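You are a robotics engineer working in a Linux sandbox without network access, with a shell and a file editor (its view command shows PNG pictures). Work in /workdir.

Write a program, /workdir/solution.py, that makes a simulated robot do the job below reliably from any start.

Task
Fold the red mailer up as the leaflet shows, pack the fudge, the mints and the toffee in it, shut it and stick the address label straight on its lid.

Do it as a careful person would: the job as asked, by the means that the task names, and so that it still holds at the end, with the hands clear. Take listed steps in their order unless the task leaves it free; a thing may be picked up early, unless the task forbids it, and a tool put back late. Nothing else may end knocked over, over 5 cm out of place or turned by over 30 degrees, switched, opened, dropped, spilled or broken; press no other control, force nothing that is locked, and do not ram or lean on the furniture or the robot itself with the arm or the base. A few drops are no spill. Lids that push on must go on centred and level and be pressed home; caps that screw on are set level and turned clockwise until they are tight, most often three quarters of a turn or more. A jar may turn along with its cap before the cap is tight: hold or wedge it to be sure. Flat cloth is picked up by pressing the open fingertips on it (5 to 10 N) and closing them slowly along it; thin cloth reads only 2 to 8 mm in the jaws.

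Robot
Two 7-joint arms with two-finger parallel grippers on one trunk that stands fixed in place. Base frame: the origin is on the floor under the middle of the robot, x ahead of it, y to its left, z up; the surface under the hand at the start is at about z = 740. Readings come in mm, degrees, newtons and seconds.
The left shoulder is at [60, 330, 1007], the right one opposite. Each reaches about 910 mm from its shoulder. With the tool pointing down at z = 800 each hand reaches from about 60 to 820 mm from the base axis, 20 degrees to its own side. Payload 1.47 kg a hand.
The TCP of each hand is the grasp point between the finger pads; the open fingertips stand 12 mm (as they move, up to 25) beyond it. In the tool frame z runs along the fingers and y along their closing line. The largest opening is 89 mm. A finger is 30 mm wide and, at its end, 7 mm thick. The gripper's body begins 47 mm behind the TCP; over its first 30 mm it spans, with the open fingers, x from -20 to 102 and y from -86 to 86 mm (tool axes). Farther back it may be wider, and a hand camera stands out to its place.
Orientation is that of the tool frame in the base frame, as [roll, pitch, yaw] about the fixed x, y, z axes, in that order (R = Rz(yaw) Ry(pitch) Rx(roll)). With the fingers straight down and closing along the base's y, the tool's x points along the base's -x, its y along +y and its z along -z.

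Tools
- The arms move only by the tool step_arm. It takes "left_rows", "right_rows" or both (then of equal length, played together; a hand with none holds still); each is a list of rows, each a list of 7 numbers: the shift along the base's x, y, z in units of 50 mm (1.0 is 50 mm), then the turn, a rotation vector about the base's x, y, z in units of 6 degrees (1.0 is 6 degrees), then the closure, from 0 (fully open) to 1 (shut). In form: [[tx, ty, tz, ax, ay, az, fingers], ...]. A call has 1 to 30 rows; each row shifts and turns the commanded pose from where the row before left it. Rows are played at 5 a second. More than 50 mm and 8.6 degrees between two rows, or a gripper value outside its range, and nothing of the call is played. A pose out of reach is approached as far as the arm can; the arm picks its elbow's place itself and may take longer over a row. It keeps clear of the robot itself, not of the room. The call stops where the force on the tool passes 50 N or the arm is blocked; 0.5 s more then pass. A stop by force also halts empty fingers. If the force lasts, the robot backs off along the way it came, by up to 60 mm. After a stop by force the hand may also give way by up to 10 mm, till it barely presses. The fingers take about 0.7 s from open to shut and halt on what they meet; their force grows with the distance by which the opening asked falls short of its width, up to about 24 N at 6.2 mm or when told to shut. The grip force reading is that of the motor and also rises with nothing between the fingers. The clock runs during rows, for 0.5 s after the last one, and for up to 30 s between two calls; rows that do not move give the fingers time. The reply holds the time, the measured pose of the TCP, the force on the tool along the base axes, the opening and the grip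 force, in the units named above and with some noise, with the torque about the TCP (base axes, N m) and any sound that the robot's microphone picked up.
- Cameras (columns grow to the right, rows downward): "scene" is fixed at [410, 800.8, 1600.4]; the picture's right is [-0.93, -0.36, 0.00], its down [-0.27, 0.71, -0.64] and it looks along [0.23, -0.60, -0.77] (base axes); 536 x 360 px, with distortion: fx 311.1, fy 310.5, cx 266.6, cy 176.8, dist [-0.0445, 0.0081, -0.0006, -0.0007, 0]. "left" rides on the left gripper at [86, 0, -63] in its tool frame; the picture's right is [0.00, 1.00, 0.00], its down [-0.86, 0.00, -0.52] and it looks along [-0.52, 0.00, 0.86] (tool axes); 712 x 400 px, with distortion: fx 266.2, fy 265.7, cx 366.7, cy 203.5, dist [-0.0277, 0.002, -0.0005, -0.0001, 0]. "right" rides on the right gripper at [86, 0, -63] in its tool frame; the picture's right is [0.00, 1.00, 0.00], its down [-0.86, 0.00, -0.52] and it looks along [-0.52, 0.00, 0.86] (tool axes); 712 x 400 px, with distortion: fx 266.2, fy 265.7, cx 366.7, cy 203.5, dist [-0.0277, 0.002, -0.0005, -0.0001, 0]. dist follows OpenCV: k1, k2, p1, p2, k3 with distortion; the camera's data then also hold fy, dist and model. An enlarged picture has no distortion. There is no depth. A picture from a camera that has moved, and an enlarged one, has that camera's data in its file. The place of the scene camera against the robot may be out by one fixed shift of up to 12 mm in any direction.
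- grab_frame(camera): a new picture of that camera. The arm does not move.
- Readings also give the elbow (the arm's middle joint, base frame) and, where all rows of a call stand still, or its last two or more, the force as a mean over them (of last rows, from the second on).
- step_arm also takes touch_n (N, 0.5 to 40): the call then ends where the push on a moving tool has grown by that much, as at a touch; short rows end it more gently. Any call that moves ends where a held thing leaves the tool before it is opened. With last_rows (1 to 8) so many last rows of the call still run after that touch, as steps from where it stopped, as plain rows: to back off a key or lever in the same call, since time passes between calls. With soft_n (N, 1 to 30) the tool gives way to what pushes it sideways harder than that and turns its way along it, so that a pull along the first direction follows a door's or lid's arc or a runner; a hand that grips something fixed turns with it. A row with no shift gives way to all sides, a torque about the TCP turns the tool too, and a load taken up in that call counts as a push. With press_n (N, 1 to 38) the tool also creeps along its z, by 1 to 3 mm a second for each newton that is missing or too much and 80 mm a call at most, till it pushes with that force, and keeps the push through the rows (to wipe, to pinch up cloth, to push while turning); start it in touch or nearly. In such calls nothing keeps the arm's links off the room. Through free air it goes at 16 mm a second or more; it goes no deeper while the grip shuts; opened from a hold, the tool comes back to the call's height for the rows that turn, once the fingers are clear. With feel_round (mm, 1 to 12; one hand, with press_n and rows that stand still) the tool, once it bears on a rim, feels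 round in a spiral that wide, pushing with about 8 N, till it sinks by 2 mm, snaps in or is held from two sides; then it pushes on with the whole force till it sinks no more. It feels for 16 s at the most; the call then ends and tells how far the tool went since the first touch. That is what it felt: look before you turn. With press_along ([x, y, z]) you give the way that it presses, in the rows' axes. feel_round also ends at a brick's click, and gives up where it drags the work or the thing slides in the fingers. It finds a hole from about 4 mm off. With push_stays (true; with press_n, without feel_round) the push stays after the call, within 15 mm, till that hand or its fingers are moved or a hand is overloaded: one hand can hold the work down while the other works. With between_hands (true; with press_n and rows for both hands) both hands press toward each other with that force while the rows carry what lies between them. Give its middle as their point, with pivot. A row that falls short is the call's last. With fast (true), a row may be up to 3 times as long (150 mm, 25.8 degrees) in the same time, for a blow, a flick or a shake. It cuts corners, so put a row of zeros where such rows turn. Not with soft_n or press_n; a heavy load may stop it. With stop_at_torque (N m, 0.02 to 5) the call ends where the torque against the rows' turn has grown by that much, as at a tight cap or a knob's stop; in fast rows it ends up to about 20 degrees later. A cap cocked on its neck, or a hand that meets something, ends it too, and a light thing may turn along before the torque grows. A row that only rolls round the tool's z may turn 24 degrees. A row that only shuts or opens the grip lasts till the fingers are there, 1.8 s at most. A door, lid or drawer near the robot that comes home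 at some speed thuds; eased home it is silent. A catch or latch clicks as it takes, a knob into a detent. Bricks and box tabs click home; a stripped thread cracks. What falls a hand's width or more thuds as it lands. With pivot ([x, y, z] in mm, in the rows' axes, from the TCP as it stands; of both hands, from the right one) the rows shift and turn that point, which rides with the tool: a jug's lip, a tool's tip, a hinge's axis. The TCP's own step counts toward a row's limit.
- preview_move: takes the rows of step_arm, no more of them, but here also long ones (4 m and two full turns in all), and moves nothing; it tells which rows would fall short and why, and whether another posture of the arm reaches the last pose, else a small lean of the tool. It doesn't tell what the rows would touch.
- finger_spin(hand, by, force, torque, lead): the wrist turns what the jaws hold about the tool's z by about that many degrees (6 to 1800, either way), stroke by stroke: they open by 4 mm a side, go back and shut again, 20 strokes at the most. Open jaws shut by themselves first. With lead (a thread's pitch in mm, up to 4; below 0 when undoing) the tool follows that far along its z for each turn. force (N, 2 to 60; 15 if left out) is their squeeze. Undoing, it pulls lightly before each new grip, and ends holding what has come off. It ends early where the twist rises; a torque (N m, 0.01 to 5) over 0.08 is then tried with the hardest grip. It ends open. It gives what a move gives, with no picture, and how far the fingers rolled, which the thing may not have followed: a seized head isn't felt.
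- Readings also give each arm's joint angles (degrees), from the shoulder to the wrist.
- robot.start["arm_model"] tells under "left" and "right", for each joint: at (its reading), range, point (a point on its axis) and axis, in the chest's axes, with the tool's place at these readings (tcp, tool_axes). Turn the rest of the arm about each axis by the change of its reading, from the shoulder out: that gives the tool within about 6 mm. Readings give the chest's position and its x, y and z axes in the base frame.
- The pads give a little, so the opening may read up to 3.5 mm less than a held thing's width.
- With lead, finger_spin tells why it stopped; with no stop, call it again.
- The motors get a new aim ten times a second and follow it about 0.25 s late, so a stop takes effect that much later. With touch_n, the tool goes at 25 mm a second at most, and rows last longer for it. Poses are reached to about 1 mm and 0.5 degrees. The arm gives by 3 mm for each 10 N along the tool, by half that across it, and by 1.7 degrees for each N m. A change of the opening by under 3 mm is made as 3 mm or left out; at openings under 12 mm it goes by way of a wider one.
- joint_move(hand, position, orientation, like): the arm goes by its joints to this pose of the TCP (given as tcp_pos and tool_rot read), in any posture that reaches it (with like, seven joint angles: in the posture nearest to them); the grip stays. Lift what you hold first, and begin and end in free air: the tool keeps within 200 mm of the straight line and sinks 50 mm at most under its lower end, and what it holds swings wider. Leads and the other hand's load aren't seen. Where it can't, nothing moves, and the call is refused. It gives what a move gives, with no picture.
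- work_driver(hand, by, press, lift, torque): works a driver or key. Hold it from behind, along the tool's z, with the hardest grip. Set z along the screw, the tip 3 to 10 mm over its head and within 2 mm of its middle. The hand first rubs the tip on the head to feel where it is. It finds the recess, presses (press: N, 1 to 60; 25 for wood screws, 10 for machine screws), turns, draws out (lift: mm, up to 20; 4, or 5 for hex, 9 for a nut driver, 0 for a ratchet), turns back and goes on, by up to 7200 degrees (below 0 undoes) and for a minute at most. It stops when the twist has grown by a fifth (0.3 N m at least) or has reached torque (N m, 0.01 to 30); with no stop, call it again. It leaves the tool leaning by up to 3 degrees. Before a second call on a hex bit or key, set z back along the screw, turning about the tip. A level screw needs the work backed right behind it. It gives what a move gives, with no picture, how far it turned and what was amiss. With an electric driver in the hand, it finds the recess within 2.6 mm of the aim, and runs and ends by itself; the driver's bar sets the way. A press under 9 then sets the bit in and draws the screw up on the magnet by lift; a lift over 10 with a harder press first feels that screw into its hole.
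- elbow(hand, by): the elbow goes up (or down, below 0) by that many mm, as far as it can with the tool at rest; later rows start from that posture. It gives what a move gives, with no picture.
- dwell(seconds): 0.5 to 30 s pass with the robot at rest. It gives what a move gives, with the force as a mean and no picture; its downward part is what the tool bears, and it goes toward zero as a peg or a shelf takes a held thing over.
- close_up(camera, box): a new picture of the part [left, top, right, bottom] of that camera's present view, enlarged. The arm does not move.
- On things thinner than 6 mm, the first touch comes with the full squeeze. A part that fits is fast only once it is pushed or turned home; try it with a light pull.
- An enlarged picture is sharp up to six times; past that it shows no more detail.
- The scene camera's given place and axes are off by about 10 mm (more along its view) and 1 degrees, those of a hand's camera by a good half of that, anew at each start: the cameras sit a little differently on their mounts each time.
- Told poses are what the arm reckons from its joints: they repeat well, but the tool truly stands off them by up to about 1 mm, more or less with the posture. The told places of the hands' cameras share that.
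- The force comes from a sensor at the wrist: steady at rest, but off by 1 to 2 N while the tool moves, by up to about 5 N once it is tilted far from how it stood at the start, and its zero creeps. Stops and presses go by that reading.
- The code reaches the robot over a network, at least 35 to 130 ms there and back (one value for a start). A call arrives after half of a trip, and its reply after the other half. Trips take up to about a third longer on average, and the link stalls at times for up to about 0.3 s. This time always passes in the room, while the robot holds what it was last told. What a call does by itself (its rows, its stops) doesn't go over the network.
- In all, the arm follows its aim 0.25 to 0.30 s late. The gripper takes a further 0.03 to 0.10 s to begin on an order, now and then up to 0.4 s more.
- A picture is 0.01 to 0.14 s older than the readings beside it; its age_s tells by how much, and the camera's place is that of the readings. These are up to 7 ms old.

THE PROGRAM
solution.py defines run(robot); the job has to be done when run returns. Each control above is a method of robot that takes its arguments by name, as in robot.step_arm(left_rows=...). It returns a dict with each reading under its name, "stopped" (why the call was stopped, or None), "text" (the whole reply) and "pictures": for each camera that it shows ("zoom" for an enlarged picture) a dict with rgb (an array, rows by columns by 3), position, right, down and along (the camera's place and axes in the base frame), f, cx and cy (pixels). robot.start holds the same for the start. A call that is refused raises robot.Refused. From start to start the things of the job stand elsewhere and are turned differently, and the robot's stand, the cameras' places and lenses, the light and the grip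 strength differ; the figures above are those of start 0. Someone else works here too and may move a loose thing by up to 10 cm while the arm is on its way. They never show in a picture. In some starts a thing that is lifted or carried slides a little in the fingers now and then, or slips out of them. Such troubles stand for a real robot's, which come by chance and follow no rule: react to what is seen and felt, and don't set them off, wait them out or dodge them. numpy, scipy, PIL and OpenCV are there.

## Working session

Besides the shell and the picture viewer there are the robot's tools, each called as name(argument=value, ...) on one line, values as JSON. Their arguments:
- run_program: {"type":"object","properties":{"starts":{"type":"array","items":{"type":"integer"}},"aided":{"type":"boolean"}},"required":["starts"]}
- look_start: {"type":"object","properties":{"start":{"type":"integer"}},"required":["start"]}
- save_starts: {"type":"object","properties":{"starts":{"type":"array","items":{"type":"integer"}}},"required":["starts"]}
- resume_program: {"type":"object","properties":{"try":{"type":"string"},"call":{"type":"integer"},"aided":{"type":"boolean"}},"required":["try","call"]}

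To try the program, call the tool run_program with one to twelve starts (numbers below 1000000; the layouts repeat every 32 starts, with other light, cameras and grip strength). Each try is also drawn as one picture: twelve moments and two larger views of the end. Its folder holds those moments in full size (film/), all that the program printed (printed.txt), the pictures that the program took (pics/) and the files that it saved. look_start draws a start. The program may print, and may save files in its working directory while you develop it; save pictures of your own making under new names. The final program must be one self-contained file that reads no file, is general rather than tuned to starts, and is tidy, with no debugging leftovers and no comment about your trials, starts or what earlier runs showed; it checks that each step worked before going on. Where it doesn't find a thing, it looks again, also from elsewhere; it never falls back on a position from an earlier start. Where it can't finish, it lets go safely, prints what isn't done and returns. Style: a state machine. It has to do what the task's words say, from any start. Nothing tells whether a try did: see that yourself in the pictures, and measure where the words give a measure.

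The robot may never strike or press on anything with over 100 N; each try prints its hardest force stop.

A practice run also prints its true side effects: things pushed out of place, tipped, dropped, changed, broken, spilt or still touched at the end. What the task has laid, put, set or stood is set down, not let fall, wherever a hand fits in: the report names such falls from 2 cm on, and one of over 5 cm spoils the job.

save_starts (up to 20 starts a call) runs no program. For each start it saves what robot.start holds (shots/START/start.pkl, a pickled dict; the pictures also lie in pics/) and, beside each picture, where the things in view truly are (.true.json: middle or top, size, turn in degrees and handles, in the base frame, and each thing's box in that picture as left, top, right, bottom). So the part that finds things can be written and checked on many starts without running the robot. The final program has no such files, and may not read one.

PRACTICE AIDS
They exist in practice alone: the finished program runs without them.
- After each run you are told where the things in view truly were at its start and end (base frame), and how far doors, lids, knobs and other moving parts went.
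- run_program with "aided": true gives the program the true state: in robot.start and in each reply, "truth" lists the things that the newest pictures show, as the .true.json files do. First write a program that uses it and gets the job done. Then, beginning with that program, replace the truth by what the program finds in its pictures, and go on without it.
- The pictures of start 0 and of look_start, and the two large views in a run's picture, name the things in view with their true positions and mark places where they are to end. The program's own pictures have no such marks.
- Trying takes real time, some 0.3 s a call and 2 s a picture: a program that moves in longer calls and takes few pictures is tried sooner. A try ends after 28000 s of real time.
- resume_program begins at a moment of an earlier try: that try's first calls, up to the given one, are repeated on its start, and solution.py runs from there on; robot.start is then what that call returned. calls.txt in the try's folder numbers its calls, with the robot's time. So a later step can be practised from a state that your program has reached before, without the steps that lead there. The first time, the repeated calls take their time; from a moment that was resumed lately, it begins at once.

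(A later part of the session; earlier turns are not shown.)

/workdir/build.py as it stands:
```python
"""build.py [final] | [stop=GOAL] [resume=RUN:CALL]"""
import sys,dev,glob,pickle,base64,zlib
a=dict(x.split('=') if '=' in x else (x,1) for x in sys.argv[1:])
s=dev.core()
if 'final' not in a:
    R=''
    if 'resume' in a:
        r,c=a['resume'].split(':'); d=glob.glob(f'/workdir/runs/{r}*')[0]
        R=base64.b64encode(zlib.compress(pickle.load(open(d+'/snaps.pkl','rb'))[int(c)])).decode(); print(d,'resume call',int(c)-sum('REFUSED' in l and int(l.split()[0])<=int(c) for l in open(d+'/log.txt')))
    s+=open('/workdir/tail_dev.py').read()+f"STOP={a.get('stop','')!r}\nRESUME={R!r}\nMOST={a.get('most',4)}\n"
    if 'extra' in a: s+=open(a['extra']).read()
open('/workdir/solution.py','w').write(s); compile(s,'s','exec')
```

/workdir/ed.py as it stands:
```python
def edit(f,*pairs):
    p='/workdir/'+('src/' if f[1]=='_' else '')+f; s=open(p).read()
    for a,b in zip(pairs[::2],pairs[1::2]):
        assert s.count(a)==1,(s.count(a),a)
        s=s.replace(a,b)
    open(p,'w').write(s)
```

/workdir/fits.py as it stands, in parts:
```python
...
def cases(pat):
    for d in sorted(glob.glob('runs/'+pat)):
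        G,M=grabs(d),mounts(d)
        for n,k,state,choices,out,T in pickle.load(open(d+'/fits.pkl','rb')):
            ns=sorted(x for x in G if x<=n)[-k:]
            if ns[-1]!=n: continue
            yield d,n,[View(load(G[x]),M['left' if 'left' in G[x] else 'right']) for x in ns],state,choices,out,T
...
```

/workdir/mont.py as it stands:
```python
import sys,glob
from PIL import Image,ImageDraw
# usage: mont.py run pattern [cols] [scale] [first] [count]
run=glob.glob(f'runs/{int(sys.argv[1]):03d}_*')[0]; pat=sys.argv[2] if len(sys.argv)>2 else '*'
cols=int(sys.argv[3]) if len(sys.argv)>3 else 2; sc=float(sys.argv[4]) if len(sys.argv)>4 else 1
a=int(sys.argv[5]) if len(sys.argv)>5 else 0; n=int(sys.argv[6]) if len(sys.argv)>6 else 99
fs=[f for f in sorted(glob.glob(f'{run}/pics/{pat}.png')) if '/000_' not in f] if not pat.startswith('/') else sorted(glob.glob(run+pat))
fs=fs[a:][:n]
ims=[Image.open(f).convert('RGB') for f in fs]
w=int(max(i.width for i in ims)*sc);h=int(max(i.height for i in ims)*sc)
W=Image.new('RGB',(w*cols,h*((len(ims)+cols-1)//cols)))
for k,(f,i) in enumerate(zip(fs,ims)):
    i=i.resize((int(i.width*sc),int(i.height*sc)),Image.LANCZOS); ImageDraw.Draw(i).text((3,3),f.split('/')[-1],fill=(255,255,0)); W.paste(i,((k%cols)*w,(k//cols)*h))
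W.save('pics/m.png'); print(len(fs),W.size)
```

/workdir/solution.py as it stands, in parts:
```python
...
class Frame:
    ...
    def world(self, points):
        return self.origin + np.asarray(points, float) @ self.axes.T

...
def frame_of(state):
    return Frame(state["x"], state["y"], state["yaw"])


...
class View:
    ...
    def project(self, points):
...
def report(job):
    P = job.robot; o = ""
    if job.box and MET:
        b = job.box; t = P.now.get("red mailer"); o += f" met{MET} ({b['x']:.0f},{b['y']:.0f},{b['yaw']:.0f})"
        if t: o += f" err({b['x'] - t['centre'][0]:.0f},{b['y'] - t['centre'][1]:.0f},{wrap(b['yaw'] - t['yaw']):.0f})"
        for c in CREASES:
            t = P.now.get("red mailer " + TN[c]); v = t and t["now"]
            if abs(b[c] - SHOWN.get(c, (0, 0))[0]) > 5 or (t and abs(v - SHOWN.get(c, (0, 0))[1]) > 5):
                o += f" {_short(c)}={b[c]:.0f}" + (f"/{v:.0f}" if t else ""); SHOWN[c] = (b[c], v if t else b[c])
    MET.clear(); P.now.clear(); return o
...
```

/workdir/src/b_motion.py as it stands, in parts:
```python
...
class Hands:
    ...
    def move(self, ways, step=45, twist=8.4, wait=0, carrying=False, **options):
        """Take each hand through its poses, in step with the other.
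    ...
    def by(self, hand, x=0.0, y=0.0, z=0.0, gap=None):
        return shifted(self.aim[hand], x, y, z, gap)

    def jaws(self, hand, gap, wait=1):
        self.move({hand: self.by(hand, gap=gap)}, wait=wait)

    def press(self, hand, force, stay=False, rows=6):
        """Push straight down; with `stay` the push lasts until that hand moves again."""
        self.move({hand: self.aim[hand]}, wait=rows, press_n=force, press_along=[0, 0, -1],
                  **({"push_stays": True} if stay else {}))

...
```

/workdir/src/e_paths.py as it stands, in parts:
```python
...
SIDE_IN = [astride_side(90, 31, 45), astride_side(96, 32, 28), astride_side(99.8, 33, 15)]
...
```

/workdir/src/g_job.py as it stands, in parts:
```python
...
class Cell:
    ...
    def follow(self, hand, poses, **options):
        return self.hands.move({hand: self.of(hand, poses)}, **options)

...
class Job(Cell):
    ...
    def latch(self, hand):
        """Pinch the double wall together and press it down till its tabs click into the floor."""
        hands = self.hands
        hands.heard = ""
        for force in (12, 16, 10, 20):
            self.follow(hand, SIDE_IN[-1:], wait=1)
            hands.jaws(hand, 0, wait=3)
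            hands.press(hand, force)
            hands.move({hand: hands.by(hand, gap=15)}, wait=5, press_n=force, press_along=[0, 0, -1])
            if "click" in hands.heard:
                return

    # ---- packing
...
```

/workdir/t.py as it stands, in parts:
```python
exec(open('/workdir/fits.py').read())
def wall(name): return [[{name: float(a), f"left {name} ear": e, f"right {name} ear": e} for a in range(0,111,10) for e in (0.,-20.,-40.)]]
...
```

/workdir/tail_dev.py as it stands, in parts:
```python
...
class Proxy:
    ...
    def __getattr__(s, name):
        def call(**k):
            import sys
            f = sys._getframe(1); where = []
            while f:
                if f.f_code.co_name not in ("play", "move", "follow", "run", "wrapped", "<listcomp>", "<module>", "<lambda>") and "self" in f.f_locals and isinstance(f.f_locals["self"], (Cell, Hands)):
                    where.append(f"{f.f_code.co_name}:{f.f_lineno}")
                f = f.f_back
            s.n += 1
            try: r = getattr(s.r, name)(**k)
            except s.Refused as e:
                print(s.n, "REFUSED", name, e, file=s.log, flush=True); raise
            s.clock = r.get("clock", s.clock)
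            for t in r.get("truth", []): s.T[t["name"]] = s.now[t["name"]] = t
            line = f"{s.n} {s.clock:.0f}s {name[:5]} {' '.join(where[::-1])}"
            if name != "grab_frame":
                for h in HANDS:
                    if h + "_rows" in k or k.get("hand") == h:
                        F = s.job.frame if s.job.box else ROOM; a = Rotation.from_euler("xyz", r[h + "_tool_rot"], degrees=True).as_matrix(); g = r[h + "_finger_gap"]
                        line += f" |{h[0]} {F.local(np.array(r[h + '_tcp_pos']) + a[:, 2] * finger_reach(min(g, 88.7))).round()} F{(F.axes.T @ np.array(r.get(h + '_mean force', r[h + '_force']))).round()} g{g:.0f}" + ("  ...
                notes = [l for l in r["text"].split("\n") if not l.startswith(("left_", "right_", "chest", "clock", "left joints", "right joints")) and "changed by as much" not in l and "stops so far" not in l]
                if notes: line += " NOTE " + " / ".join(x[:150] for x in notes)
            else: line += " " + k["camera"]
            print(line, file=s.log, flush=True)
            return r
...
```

```bash
cd /workdir && sed -n 152,172p runs/056_start0/log.txt | cut -c1-220 | sed 's/step_ //; s/fold_side:[0-9]*//'; sed -n 12,30p runs/038_start0/printed.txt | cut -c1-230 | sed 's/_wall//g; s/red mailer//'; diff <(sed -n '/^def side_wall/,/^def let_go/p' runs/038_start0/solution.py) <(sed -n '/^def side_wall/,/^def let_go/p' paths.py) | cut -c1-200
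```

```text
152 336s  hold_in_place:1425 grip:1208 start:1173 bring:322 |r [ 80. -64. 110.] F[ 0. -0.  0.] g36
153 337s  hold_in_place:1425 grip:1208 start:1175 |r [ 50. -61.  21.] F[-0.  0.  0.] g36
154 339s  hold_in_place:1425 grip:1209 |r [ 50. -59.  21.] F[ 1. -1.  3.] g3
155 341s  start:1173 bring:317 |l [-263.  -54.  320.] F[-0. -0.  0.] g89
156 347s joint  start:1173 bring:319 repose:325 |l [-263.  -54.  320.] F[-0. -0.  0.] g89
157 349s  start:1173 bring:322 |l [-259.  -15.   61.] F[-1.  1. -0.] g0
158 351s  |l [-244.  -15.    9.] F[-1.  1.  0.] g0 |r [ 53. -59.  26.] F[-0. -1.  3.] g3
159 352s  |l [-203.  -15.   38.] F[-2.  2. -1.] g0 |r [ 50. -59.  20.] F[ 0. -1.  5.] g3
160 356s  |l [-144.  -12.  106.] F[-1. -1.  1.] g62
161 360s  |l [-85.  21.  31.] F[-1. -4.  4.] g63
162 362s  |l [-99.  22.  32.] F[-1. -1.  1.] g16
163 364s  latch:1482 |l [-99.  22.  32.] F[-0. -1.  1.] g16
164 370s  latch:1483 jaws:294 |l [-100.   23.   32.] F[-4.  1.  1.] g9
165 372s  latch:1484 press:298 |l [-100.   23.   32.] F[-7. -2. 11.] g9
166 374s  latch:1485 |l [-98.  21.  25.] F[-2. -2.  9.] g15
167 375s  latch:1482 |l [-101.   21.   32.] F[ 0. -1.  2.] g15
168 377s  latch:1483 jaws:294 |l [-101.   22.   31.] F[-1. -1.  1.] g9
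169 379s  latch:1484 press:298 |l [-101.   23.   31.] F[-4. -3. 15.] g9
170 381s  latch:1485 |l [-100.   21.   25.] F[-3. -3. 14.] g15
171 382s  latch:1482 |l [-101.   20.   32.] F[-0. -1.  1.] g16
172 383s  latch:1483 jaws:294 |l [-101.   21.   32.] F[ 0. -1.  1.] g9
 252.8 nudge      l [-127.    49.7  135.3] F[-1.6  2.1  0.9] g0.0
  TRUTH back=91 front=91 Lback_ear=90 Llid_wing=9 lid=9 Rback_ear=90 Rinner=94 Rlid_wing=1 Router=90 Rwall_top=86 :[439.0, 70.0, 743.0],-85.0,1
  TRUTH back=91 front=91 Lfront_ear=91 Llid_wing=1 lid=1 Rback_ear=90 Rinner=94 Rlid_wing=1 Router=90 Rwall_top=86 :[441.0, 70.0, 742.0],-86.0,1
 261.9 up         l [-145.1  -13.3  105.8] F[-0.9  0.1  0.7] g61.5
 264.7 over       l [-89.1 -13.1  66.5] F[-1.6  0.3  2.8] g63.2
  TRUTH front=90 Lback_ear=90 Lfront_ear=91 Linner=12 Llid_wing=5 Louter=90 Lwall_top=67 Rinner=94 Router=90 Rwall_top=86 :[441.0, 70.0, 743.0],-86.0,1
 267.5 down       l [-86.8  20.7  29.7] F[-1.1 -0.8  2.7] g61.9
  TRUTH front=90 Lback_ear=90 Lfront_ear=90 Linner=36 Llid_wing=5 Louter=89 Lwall_top=98 Rinner=94 Router=90 Rwall_top=86 :[441.0, 69.0, 742.0],-86.0,0
 270.4 in         l [-99.2  20.4  32.9] F[ 2.6 -0.1  2.2] g19.0
  TRUTH front=90 Lback_ear=89 Lfront_ear=90 Linner=84 Llid_wing=5 Louter=89 Lwall_top=82 Rinner=94 Router=90 Rwall_top=86 :[439.0, 73.0, 744.0],-85.0,1
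 273.1 pinch      l [-100.9   21.1   32.3] F[-0.8  0.8  1.6] g9.2
  TRUTH front=90 Lback_ear=90 Lfront_ear=90 Linner=109 Llid_wing=5 Louter=90 Lwall_top=71 Rinner=94 Router=90 Rwall_top=86 :[440.0, 70.0, 743.0],-85.0,1
 275.2 press      l [-100.3   21.7   30.2] F[-2.  -0.2  9.9] g9.5
  TRUTH front=90 Lback_ear=90 Lfront_ear=90 Linner=109 Llid_wing=5 Louter=90 Lwall_top=72 Rinner=94 Router=90 Rwall_top=86 :[440.0, 70.0, 741.0],-86.0,0
  NOTE ['heard: click, click']
 277.3 ease       l [-99.9  20.5  23.7] F[-2.2 -1.9  8.3] g15.3
  TRUTH front=90 Lback_ear=90 Lfront_ear=90 Linner=98 Llid_wing=5 Louter=90 Lwall_top=82 Rinner=94 Router=90 Rwall_top=86 :[441.0, 69.0, 742.0],-86.0,0
  TRUTH back=89 front=90 Lfront_ear=90 Linner=97 Llid_wing=5 Louter=90 Lwall_top=82 Rinner=94 Router=90 Rwall_top=86 :[441.0, 70.0, 742.0],-86.0,0
  TRUTH Lback_ear=90 Lfront_ear=90 Linner=97 Llid_wing=5 Louter=90 Lwall_top=82 Rback_ear=90 Rinner=94 Rlid_wing=1 Router=90 Rwall_top=86 :[441.0, 70.0, 741.0],-86.0,0
```

```bash
cd /workdir && for r in 032 036; do echo == $r; grep -n "home\|click" runs/${r}_start0/solution.py | cut -c1-260; grep -A1 "home\|click\|pinch" runs/${r}_start0/printed.txt | sed 's/_wall//g; s/red mailer.*//; s/TRUTH.*\(Rinner=[0-9]*\).*\(Router=[0-9]*\).*\(Rwall_top=[0-9]*\).*/\1 \2 \3/' | grep -v "^--" | head -24 | cut -c1-150; done
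```

```text
== 032
235:        b.move(**{h:P(rollpose(99.8-g/2 if g<20 else 109-g,23,g))},step=6,wait=2,tag='shut'); b.look(o); print(b.last['text'][-200:] if 'click' in b.last['text'] else '')
  NOTE ['heard: click, click']
 232.3 palm       r [98.  22.5 24.6] F[ 2.8 -1.7 14.1] g10.9
== 036
236:            r=b.move(**{h:W(99.8,z,g)},wait=2,tag='home'); b.look(o)
237:            if 'click' in r['text']: break
238:        if 'click' in r['text']: break
 193.8 home       r [97.4 23.5 27.1] F[-0.9 -2.4 12.7] g19.7
  Rinner=84 Router=89 Rwall_top=82
 195.1 home       r [98.8 23.8 27.1] F[ 1.  -2.7 13.6] g16.0
  Rinner=98 Router=90 Rwall_top=73
 197.0 home       r [98.6 23.2 25. ] F[ 2.  -2.6 14.8] g16.3
  Rinner=98 Router=89 Rwall_top=74
 198.5 home       r [99.  23.4 25.1] F[ 1.  -2.7 13.4] g14.3
  Rinner=102 Router=89 Rwall_top=72
 200.4 home       r [98.5 23.5 24.9] F[ 1.5 -1.9 17.2] g15.3
  Rinner=102 Router=89 Rwall_top=72
 201.9 home       r [98.7 23.6 24.9] F[ 1.6 -1.9 17.9] g14.3
  Rinner=102 Router=89 Rwall_top=72
 203.8 home       r [98.3 23.8 25.2] F[-0.7 -0.9 12.5] g15.3
  Rinner=102 Router=89 Rwall_top=72
 206.1 home       r [99.8 24.1 25.3] F[ 0.4 -0.9 12.8] g11.6
  Rinner=108 Router=90 Rwall_top=70
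 275.2 home       l [-98.4  19.9  25.8] F[ 0.1 -3.2 15.7] g18.0
  Rinner=79 Router=86 Rwall_top=63
 276.7 home       l [-99.8  19.8  25.7] F[-2.3 -4.1 18.3] g14.3
  Rinner=79 Router=86 Rwall_top=63
 278.6 home       l [-99.   19.3  24.4] F[-0.3 -2.4 18.5] g15.6
  Rinner=79 Router=86 Rwall_top=63
 280.1 home       l [-99.6  19.4  24.3] F[-2.5 -3.3 19.9] g14.3
  Rinner=79 Router=86 Rwall_top=63
```

```bash
cd /workdir && python3 - <<'E'
exec(open('/workdir/fits.py').read())
for d,n,views,state,choices,out,T in cases('056_start0'):
    if n==53: break
F=frame_of(out[0]); ims=[]
for v,(u0,u1) in ((views[1],(85,110)),(views[1],(212,237))):
    U,V=np.meshgrid(np.arange(u0,u1,0.1),np.arange(-60,60,0.1),indexing='ij')
    P=F.world(np.dstack([U,V,np.full(U.shape,2.7)]))
    im=cv2.remap(np.uint8(v.rgb),v.project(P).astype(np.float32),None,cv2.INTER_CUBIC)
    for k in range(0,250,50): cv2.line(im,(0,k),(30,k),(255,255,0)); cv2.putText(im,str(u0+k//10),(32,k+12),0,.5,(255,255,0))
    for k in range(0,1200,100): cv2.putText(im,'|'+str(k//10-60),(k-2,245),0,.5,(255,255,0))
    ims.append(im)
Image.fromarray(np.vstack(ims)).save('pics/m.png')
E
sed -n 228,240p runs/032_start0/solution.py | cut -c1-250; grep -B4 -A2 "click" runs/032_start0/printed.txt | sed 's/_wall//g; s/red mailer.*//; s/TRUTH.*\(Rinner=[0-9]*\).*\(Router=[0-9]*\).*\(Rwall_top=[0-9]*\).*/\1 \2 \3/' | cut -c1-150
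```

```text
    b.move(**{h:[P(sh(a,(0,0,-1))),P(chainpose(15))]},step=15)
    b.move(**{h:P(chainpose(25)),o:level},tag='under'); b.look(o)
    b.move(**{h:[P(chainpose(t)) for t in (35,45,55,65,75,85,90)]},step=20,wait=1,tag='up'); b.look(o)
    b.move(**{h:P(rollpose(112,106))},step=10,wait=2,tag='open'); b.look(o)
    for way in ([(100,105),(85,101)],[(72,92),(62,80)],[(56,66)],[(54,50)],[(54,35),(56,24)]):
        b.move(**{h:[P(rollpose(*p)) for p in way]},step=8,wait=2,tag='roll'); b.look(o)
    for g in (45,30,20,12,6):
        b.move(**{h:P(rollpose(99.8-g/2 if g<20 else 109-g,23,g))},step=6,wait=2,tag='shut'); b.look(o); print(b.last['text'][-200:] if 'click' in b.last['text'] else '')
    b.move(**{h:P(rollpose(80,23,40))},wait=2); b.move(**{h:P(rollpose(80,130,40))}); b.look(h,o)
def go(robot):
    b=B(robot); b.gap[L]=0; b.frame((449,75),-89); h=R_
    R=tool(180,-15,30)
    b.move(left=b.by(L,(0,0,0),30),wait=2); b.move(left=[b.by(L,(-20,0,80)),b.pose((-200,-20,200),tool(180,-20),0),b.pose((-200,110,200),R,0),b.pose((-50,105,150),R,0)]); b.look(R_)
  TRUTH back=90 front=84 lid=2 Rback_ear=90 Rfront_ear=90 Rinner=116 Router=90 
  NOTE lost
 230.8 palm       r [98.5 22.4 25.7] F[ 4.9 -3.2 16.9] g9.9
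  TRUTH back=90 front=84 lid=2 Rback_ear=90 Rfront_ear=90 Rinner=112 Router=90 
  NOTE ['heard: click, click']
 232.3 palm       r [98.  22.5 24.6] F[ 2.8 -1.7 14.1] g10.9
  TRUTH back=90 front=88 lid=2 Rback_ear=90 Rfront_ear=90 Rinner=98 Router=90 
```

View /workdir/pics/m.png

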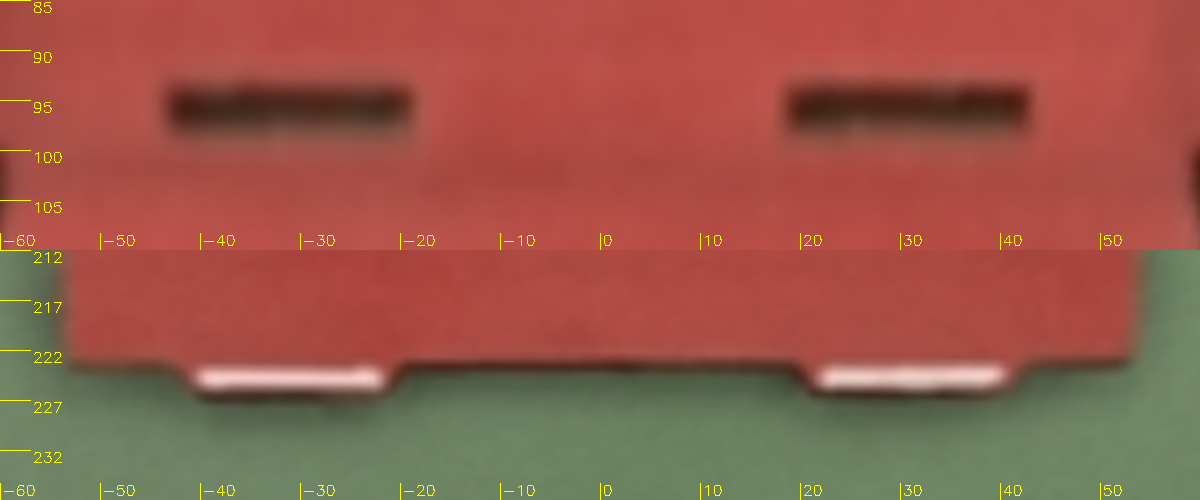

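```bash
cd /workdir && python3 - <<'E'
from ed import edit
edit('g_job.py','''        """Pinch the double wall together and press it down till its tabs click into the floor."""
        hands = self.hands
        hands.heard = ""
        for force in (12, 16, 10, 20):
            self.follow(hand, SIDE_IN[-1:], wait=1)
            hands.jaws(hand, 0, wait=3)
            hands.press(hand, force)
            hands.move({hand: hands.by(hand, gap=15)}, wait=5, press_n=force, press_along=[0, 0, -1])
            if "click" in hands.heard:
                return
''','''        """The jaws hold the double wall loosely together and the palm presses its tabs into the floor."""
        hands = self.hands
        hands.heard = ""
        for force in (12, 18):
            for gap in (10.3, 9.6, 11, 8.9):
                self.follow(hand, SIDE_IN[-1:], wait=1)
                hands.jaws(hand, gap, wait=3)
                hands.press(hand, force, rows=8)
                if "click" not in hands.heard:
                    hands.move({hand: hands.by(hand, gap=15)}, wait=3, press_n=force, press_along=[0, 0, -1])
                if "click" in hands.heard:
                    return
''')
s=open('tail_dev.py').read()
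s=s.replace('g{g:.0f}"','g{g:.1f}"')
open('tail_dev.py','w').write(s)
E
python3 build.py resume=056_start0:151 most=3
```

```text
/workdir/runs/056_start0 resume call 151
```

resume_program(try="056_start0", call=151, aided=true)

```text
start 0: the program ran to its end; ended at 785 s after 214 calls; force stops 0; side effects: none; picture: runs/057_start0/film.png
truly, at the start (base frame, mm): red mailer middle [525.0, 89.0, 741.0], turned -85.0 degrees; fudge middle [573.0, 452.0, 749.0], turned 178.0 degrees; red mailer inside top [529.0, 90.0, 743.0], turned -85.0 degrees; mints middle [502.0, 538.0, 749.0], turned -22.0 degrees; toffee middle [504.0, -200.0, 749.0], turned -159.0 degrees; address label middle [749.0, -229.0, 810.0], turned -56.0 degrees; red mailer right wall top middle [540.0, -75.0, 741.0], turned to 0.0 degrees (shut 90.0, open 0.0); red mailer right outer wall middle [537.0, -43.0, 741.0], turned to -0.0 degrees (shut 90.0, open 0.0); red mailer right inner wall middle [543.0, -107.0, 741.0], turned to 0.0 degrees (shut 90.0, open 0.0); red mailer right back ear middle [623.0, -28.0, 741.0], turned to 0.0 degrees (shut 90.0, open 0.0); red mailer right front ear middle [450.0, -44.0, 741.0], turned to -0.0 degrees (shut 90.0, open 0.0); red mailer left front ear middle [426.0, 206.0, 741.0], turned to -0.0 degrees (shut 90.0, open 0.0); red mailer right lid wing middle [710.0, -7.0, 741.0], turned to 0.0 degrees (shut 90.0, open 0.0); red mailer back wall middle [612.0, 97.0, 741.0], turned to -0.0 degrees (shut 90.0, open 0.0); red mailer front wall middle [437.0, 81.0, 741.0], turned to 0.0 degrees (shut 90.0, open 0.0); red mailer left inner wall middle [506.0, 285.0, 741.0], turned to 0.0 degrees (shut 90.0, open 0.0)
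truly, at the end (base frame, mm): address label middle [448.0, -28.0, 799.0], turned -90.0 degrees; red mailer right wall top middle [442.0, -106.0, 800.0], turned to 80.6 degrees (shut 90.0, open 0.0); red mailer left wall top middle [442.0, 94.0, 800.0], turned to 79.7 degrees (shut 90.0, open 0.0); red mailer right outer wall middle [442.0, -109.0, 771.0], turned to 89.6 degrees (shut 90.0, open 0.0); red mailer right lid wing middle [442.0, -98.0, 776.0], turned to 90.1 degrees (shut 90.0, open 0.0); red mailer right inner wall middle [442.0, -102.0, 772.0], turned to 98.6 degrees (shut 90.0, open 0.0); red mailer left outer wall middle [442.0, 98.0, 771.0], turned to 89.6 degrees (shut 90.0, open 0.0); red mailer left lid wing middle [442.0, 86.0, 776.0], turned to 90.4 degrees (shut 90.0, open 0.0); red mailer left inner wall middle [442.0, 91.0, 772.0], turned to 99.5 degrees (shut 90.0, open 0.0); red mailer lid middle [442.0, -6.0, 797.0], turned to 91.5 degrees (shut 90.0, open 0.0); red mailer front wall middle [382.0, -6.0, 770.0], turned to 89.5 degrees (shut 90.0, open 0.0); red mailer tuck flap middle [385.0, -6.0, 769.0], turned to 88.0 degrees (shut 90.0, open 0.0); red mailer back wall middle [500.0, -6.0, 771.0], turned to 90.8 degrees (shut 90.0, open 0.0)
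truly, parts that move: red mailer right wall top turns from 90 (shut) to 0 (open) degrees: 0 at the start, 0 to 98.5 on the way, 80.6 at the end; red mailer right outer wall turns from 90 (shut) to 0 (open) degrees: -0 at the start, -0 to 90.4 on the way, 89.6 at the end; red mailer right inner wall turns from 90 (shut) to 0 (open) degrees: 0 at the start, 0 to 103.3 on the way, 98.6 at the end; red mailer right back ear turns from 90 (shut) to 0 (open) degrees: 0 at the start, -42.6 to 167.7 on the way, 89.5 at the end; red mailer right front ear turns from 90 (shut) to 0 (open) degrees: -0 at the start, -74.9 to 172 on the way, 89.5 at the end; red mailer left front ear turns from 90 (shut) to 0 (open) degrees: -0 at the start, -74.9 to 172 on the way, 89.5 at the end; red mailer right lid wing turns from 90 (shut) to 0 (open) degrees: 0 at the start, 0 to 172 on the way, 90.1 at the end; red mailer back wall turns from 90 (shut) to 0 (open) degrees: -0 at the start, -1.3 to 153.6 on the way, 90.8 at the end
     met[93] (439,-4,-91) err(0,0,0) front=85 back=86 Lfe=90/90 Lbe=89/88 Rfe=89/90 Rbe=90/87
154 334s fold_side
     met[91] (438,-3,-91) err(0,-0,-1) Louter=90/90 Ltop=86/80 Linner=94/99
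184 394s fold_side
     met[88] (439,-4,-91) err(1,1,-0) Router=90/90 Rtop=58/80 Rinner=68/99
213 454s pack
     met[93] (439,-4,-91) err(1,1,-0)
232 494s pack
     met[93] (438,-5,-91) err(0,0,-0)
251 532s pack
     met[92, 88] (439,-5,-91) err(1,0,-0)
280 595s fold_wing
     met[88] (440,-4,-92) err(0,-0,-1) Rwing=91/90
296 633s fold_wing
     met[83] (444,-4,-92) err(-0,-0,-0) Lwing=96/90
312 671s shut_lid
     met[96] (445,-5,-90) err(0,-0,-0) front=91/89 lid=89/91 flap=88/88
330 716s stick_label
     met[99, 96] (442,-6,-90) err(-0,-0,-0)
The mailer is packed, shut and labelled.
end 365 784.5
```

View /workdir/runs/057_start0/film.png

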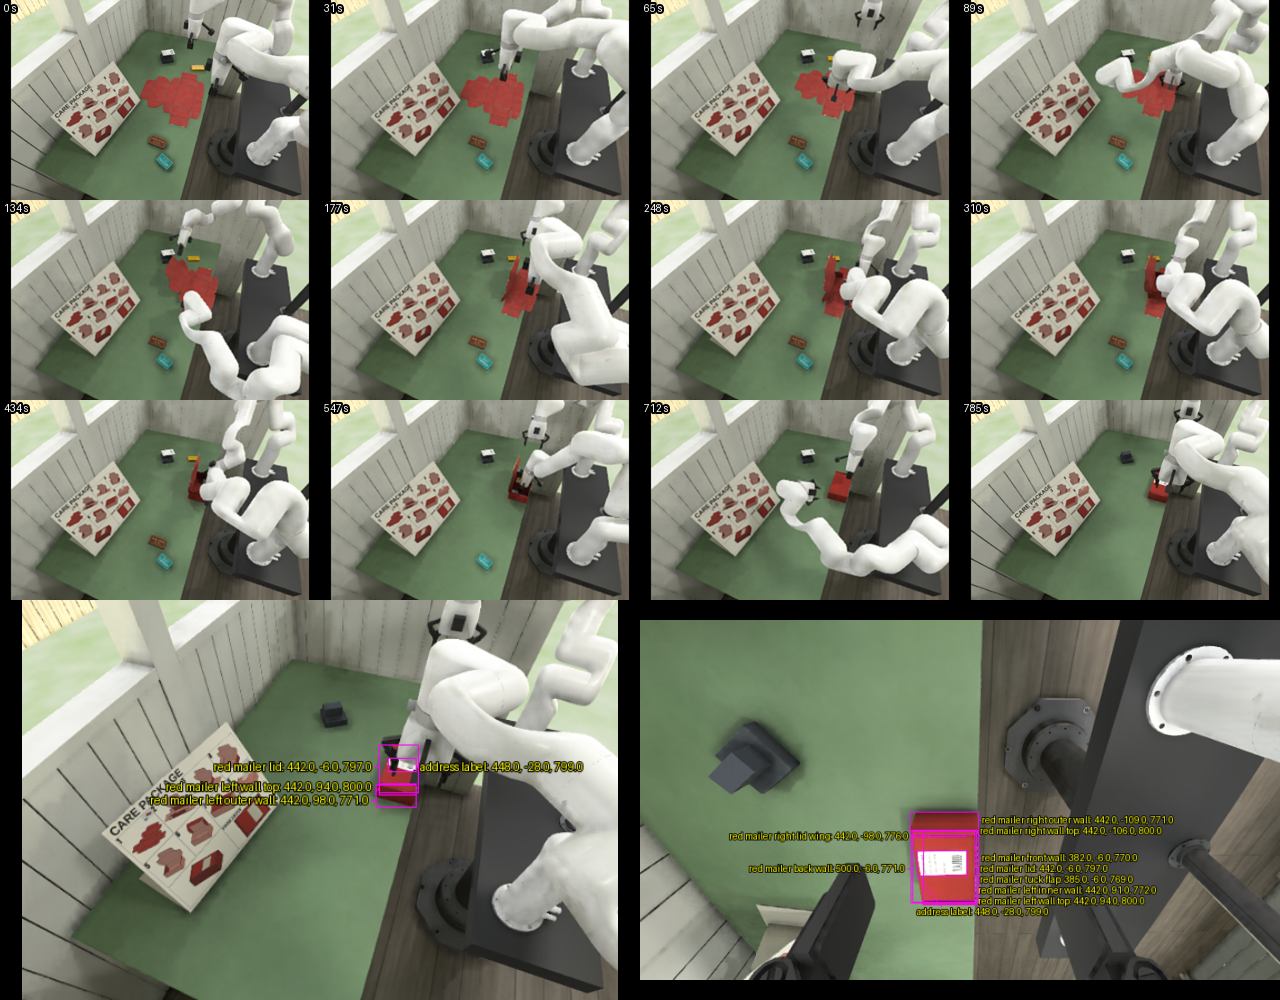

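```bash
cd /workdir; grep "latch\|NOTE" runs/057_start0/log.txt | cut -c1-210 | sed 's/step_ //; s/fold_side:[0-9]*//; s/the commanded pose is now.*//; s/(the readings.*//'
```

```text
165 363s  |l [-99.  22.  33.] F[-0. -0.  1.] g15.6 q[ 138 -37 -102 147 -114  53 -58] NOTE stopped in row 8 (left hand): the held thing left the tool; 
167 365s  latch:1483 |l [-99.  22.  33.] F[-1. -0.  2.] g15.6
168 367s  latch:1484 jaws:294 |l [-100.   22.   33.] F[-4.  0.  2.] g9.5
169 369s  latch:1485 press:298 |l [-100.   23.   26.] F[-5. -1.  8.] g9.5
170 371s  latch:1487 |l [-99.  22.  24.] F[-6. -1. 11.] g15.3
171 372s  latch:1483 |l [-102.   20.   33.] F[-2. -1.  1.] g15.3
172 374s  latch:1484 jaws:294 |l [-101.   21.   33.] F[-2. -1.  1.] g10.5
173 376s  latch:1485 press:298 |l [-101.   20.   25.] F[-3. -2.  8.] g10.5
174 378s  latch:1487 |l [-100.   20.   25.] F[-2. -3. 12.] g15.6 NOTE heard: click, click
196 426s  latch:1483 |r [99. 23. 33.] F[-4.  0.  1.] g19.0
197 428s  latch:1484 jaws:294 |r [100.  23.  33.] F[-1. -0.  3.] g15.0
198 430s  latch:1485 press:298 |r [100.  23.  33.] F[ 1. -1. 11.] g14.3
199 432s  latch:1487 |r [98. 23. 25.] F[ 1. -1.  9.] g16.0
200 433s  latch:1483 |r [101.  20.  30.] F[-3. -0. -1.] g16.0
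201 434s  latch:1484 jaws:294 |r [102.  21.  30.] F[-2.  0. -0.] g11.2 q[ 137 -38 -102 148 -115  56 -56] NOTE stopped in row 3 (right hand): the held thing left the tool; the commanded pose 
202 435s  latch:1484 jaws:294 |r [101.  22.  33.] F[ 2. -0. -1.] g10.5
203 438s  latch:1485 press:298 |r [100.  22.  25.] F[ 4. -2. 10.] g10.9 NOTE heard: click, click
```

```bash
cd /workdir && sed -n '/stick_label/p' runs/057_start0/log.txt | cut -c1-150 | sed 's/step_ //; s/stick_label:[0-9]*//' | grep -v joint | head -40; python3 mont.py 57 '*' 3 0.66 28 6; ls runs/057_start0/pics/*.png | wc -l
```

```text
331 718s  hover:1140 bring:317 |r [255. -54. 321.] F[ 0. -0.  0.] g88.7
333 724s  hover:1140 bring:322 |r [228. 296. 190.] F[-0. -0.  1.] g88.7
334 724s grab_  hover:1141 view:1101 right
335 727s  bring:317 |r [255. -54. 320.] F[-0. -1.  0.] g88.7
337 735s  bring:322 |r [263. 242. 130.] F[-0. -0.  1.] g26.5
338 736s  |r [259. 251.  69.] F[ 0. -0.  1.] g26.5
339 738s  |r [240. 277.  70.] F[-0. -1.  1.] g26.5
340 740s  |r [236. 284.  85.] F[-1.  1.  5.] g0.3
341 744s  |r [237. 283. 126.] F[-0. -0.  1.] g0.3
342 744s  lift:1178 |r [237. 282. 166.] F[ 0. -1.  1.] g0.3
343 746s  watch:1116 look:1104 bring:322 |l [-190.   -0.  210.] F[-0.  0. -0.] g88.7
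344 746s grab_  watch:1116 look:1105 view:1101 left
345 750s  |r [ 21.  -2. 150.] F[-0.  0.  1.] g0.3
346 755s  |r [ 20. -28.  74.] F[0. 1. 2.] g0.3
347 758s  start:1173 bring:322 |l [-60.  40. 130.] F[ 0.  1. -1.] g0.0
348 760s  start:1175 |l [20. 28. 80.] F[ 0.  1. -0.] g0.0
349 762s  |l [20. 29. 65.] F[-0.  1.  1.] g0.0 q[144 -75 -97 112 -59 58 66]
350 763s  |r [ 21. -28.  76.] F[-0. -0.  1.] g13.9
351 765s  |r [ 21. -68. 106.] F[-0. -0.  0.] g13.9
352 769s  |r [171. -68. 184.] F[0. 0. 0.] g13.9
353 770s  |l [20. 27. 71.] F[ 0.  1. -1.] g0.0
354 771s  |l [21. 27. 65.] F[-0.  1.  1.] g0.0 q[144 -74 -97 113 -59 57 66]
355 772s  lift:1178 |l [20. 27. 76.] F[-0.  1. -1.] g0.0
356 773s  |l [19.  1. 72.] F[ 0.  1. -0.] g0.0
357 774s  |l [19.  1. 64.] F[-0.  0.  1.] g0.0 q[142 -73 -97 118 -59 55 69]
358 775s  lift:1178 |l [19.  0. 75.] F[ 0.  1. -1.] g0.0
359 776s  |l [ 20. -30.  71.] F[-0.  1. -1.] g0.0
360 778s  |l [ 20. -30.  62.] F[-0.  0.  1.] g0.0 q[140 -71 -97 124 -60 52 72]
361 778s  lift:1178 |l [ 20. -31.  74.] F[ 0.  0. -1.] g0.0
5 (1407, 528)
33
```

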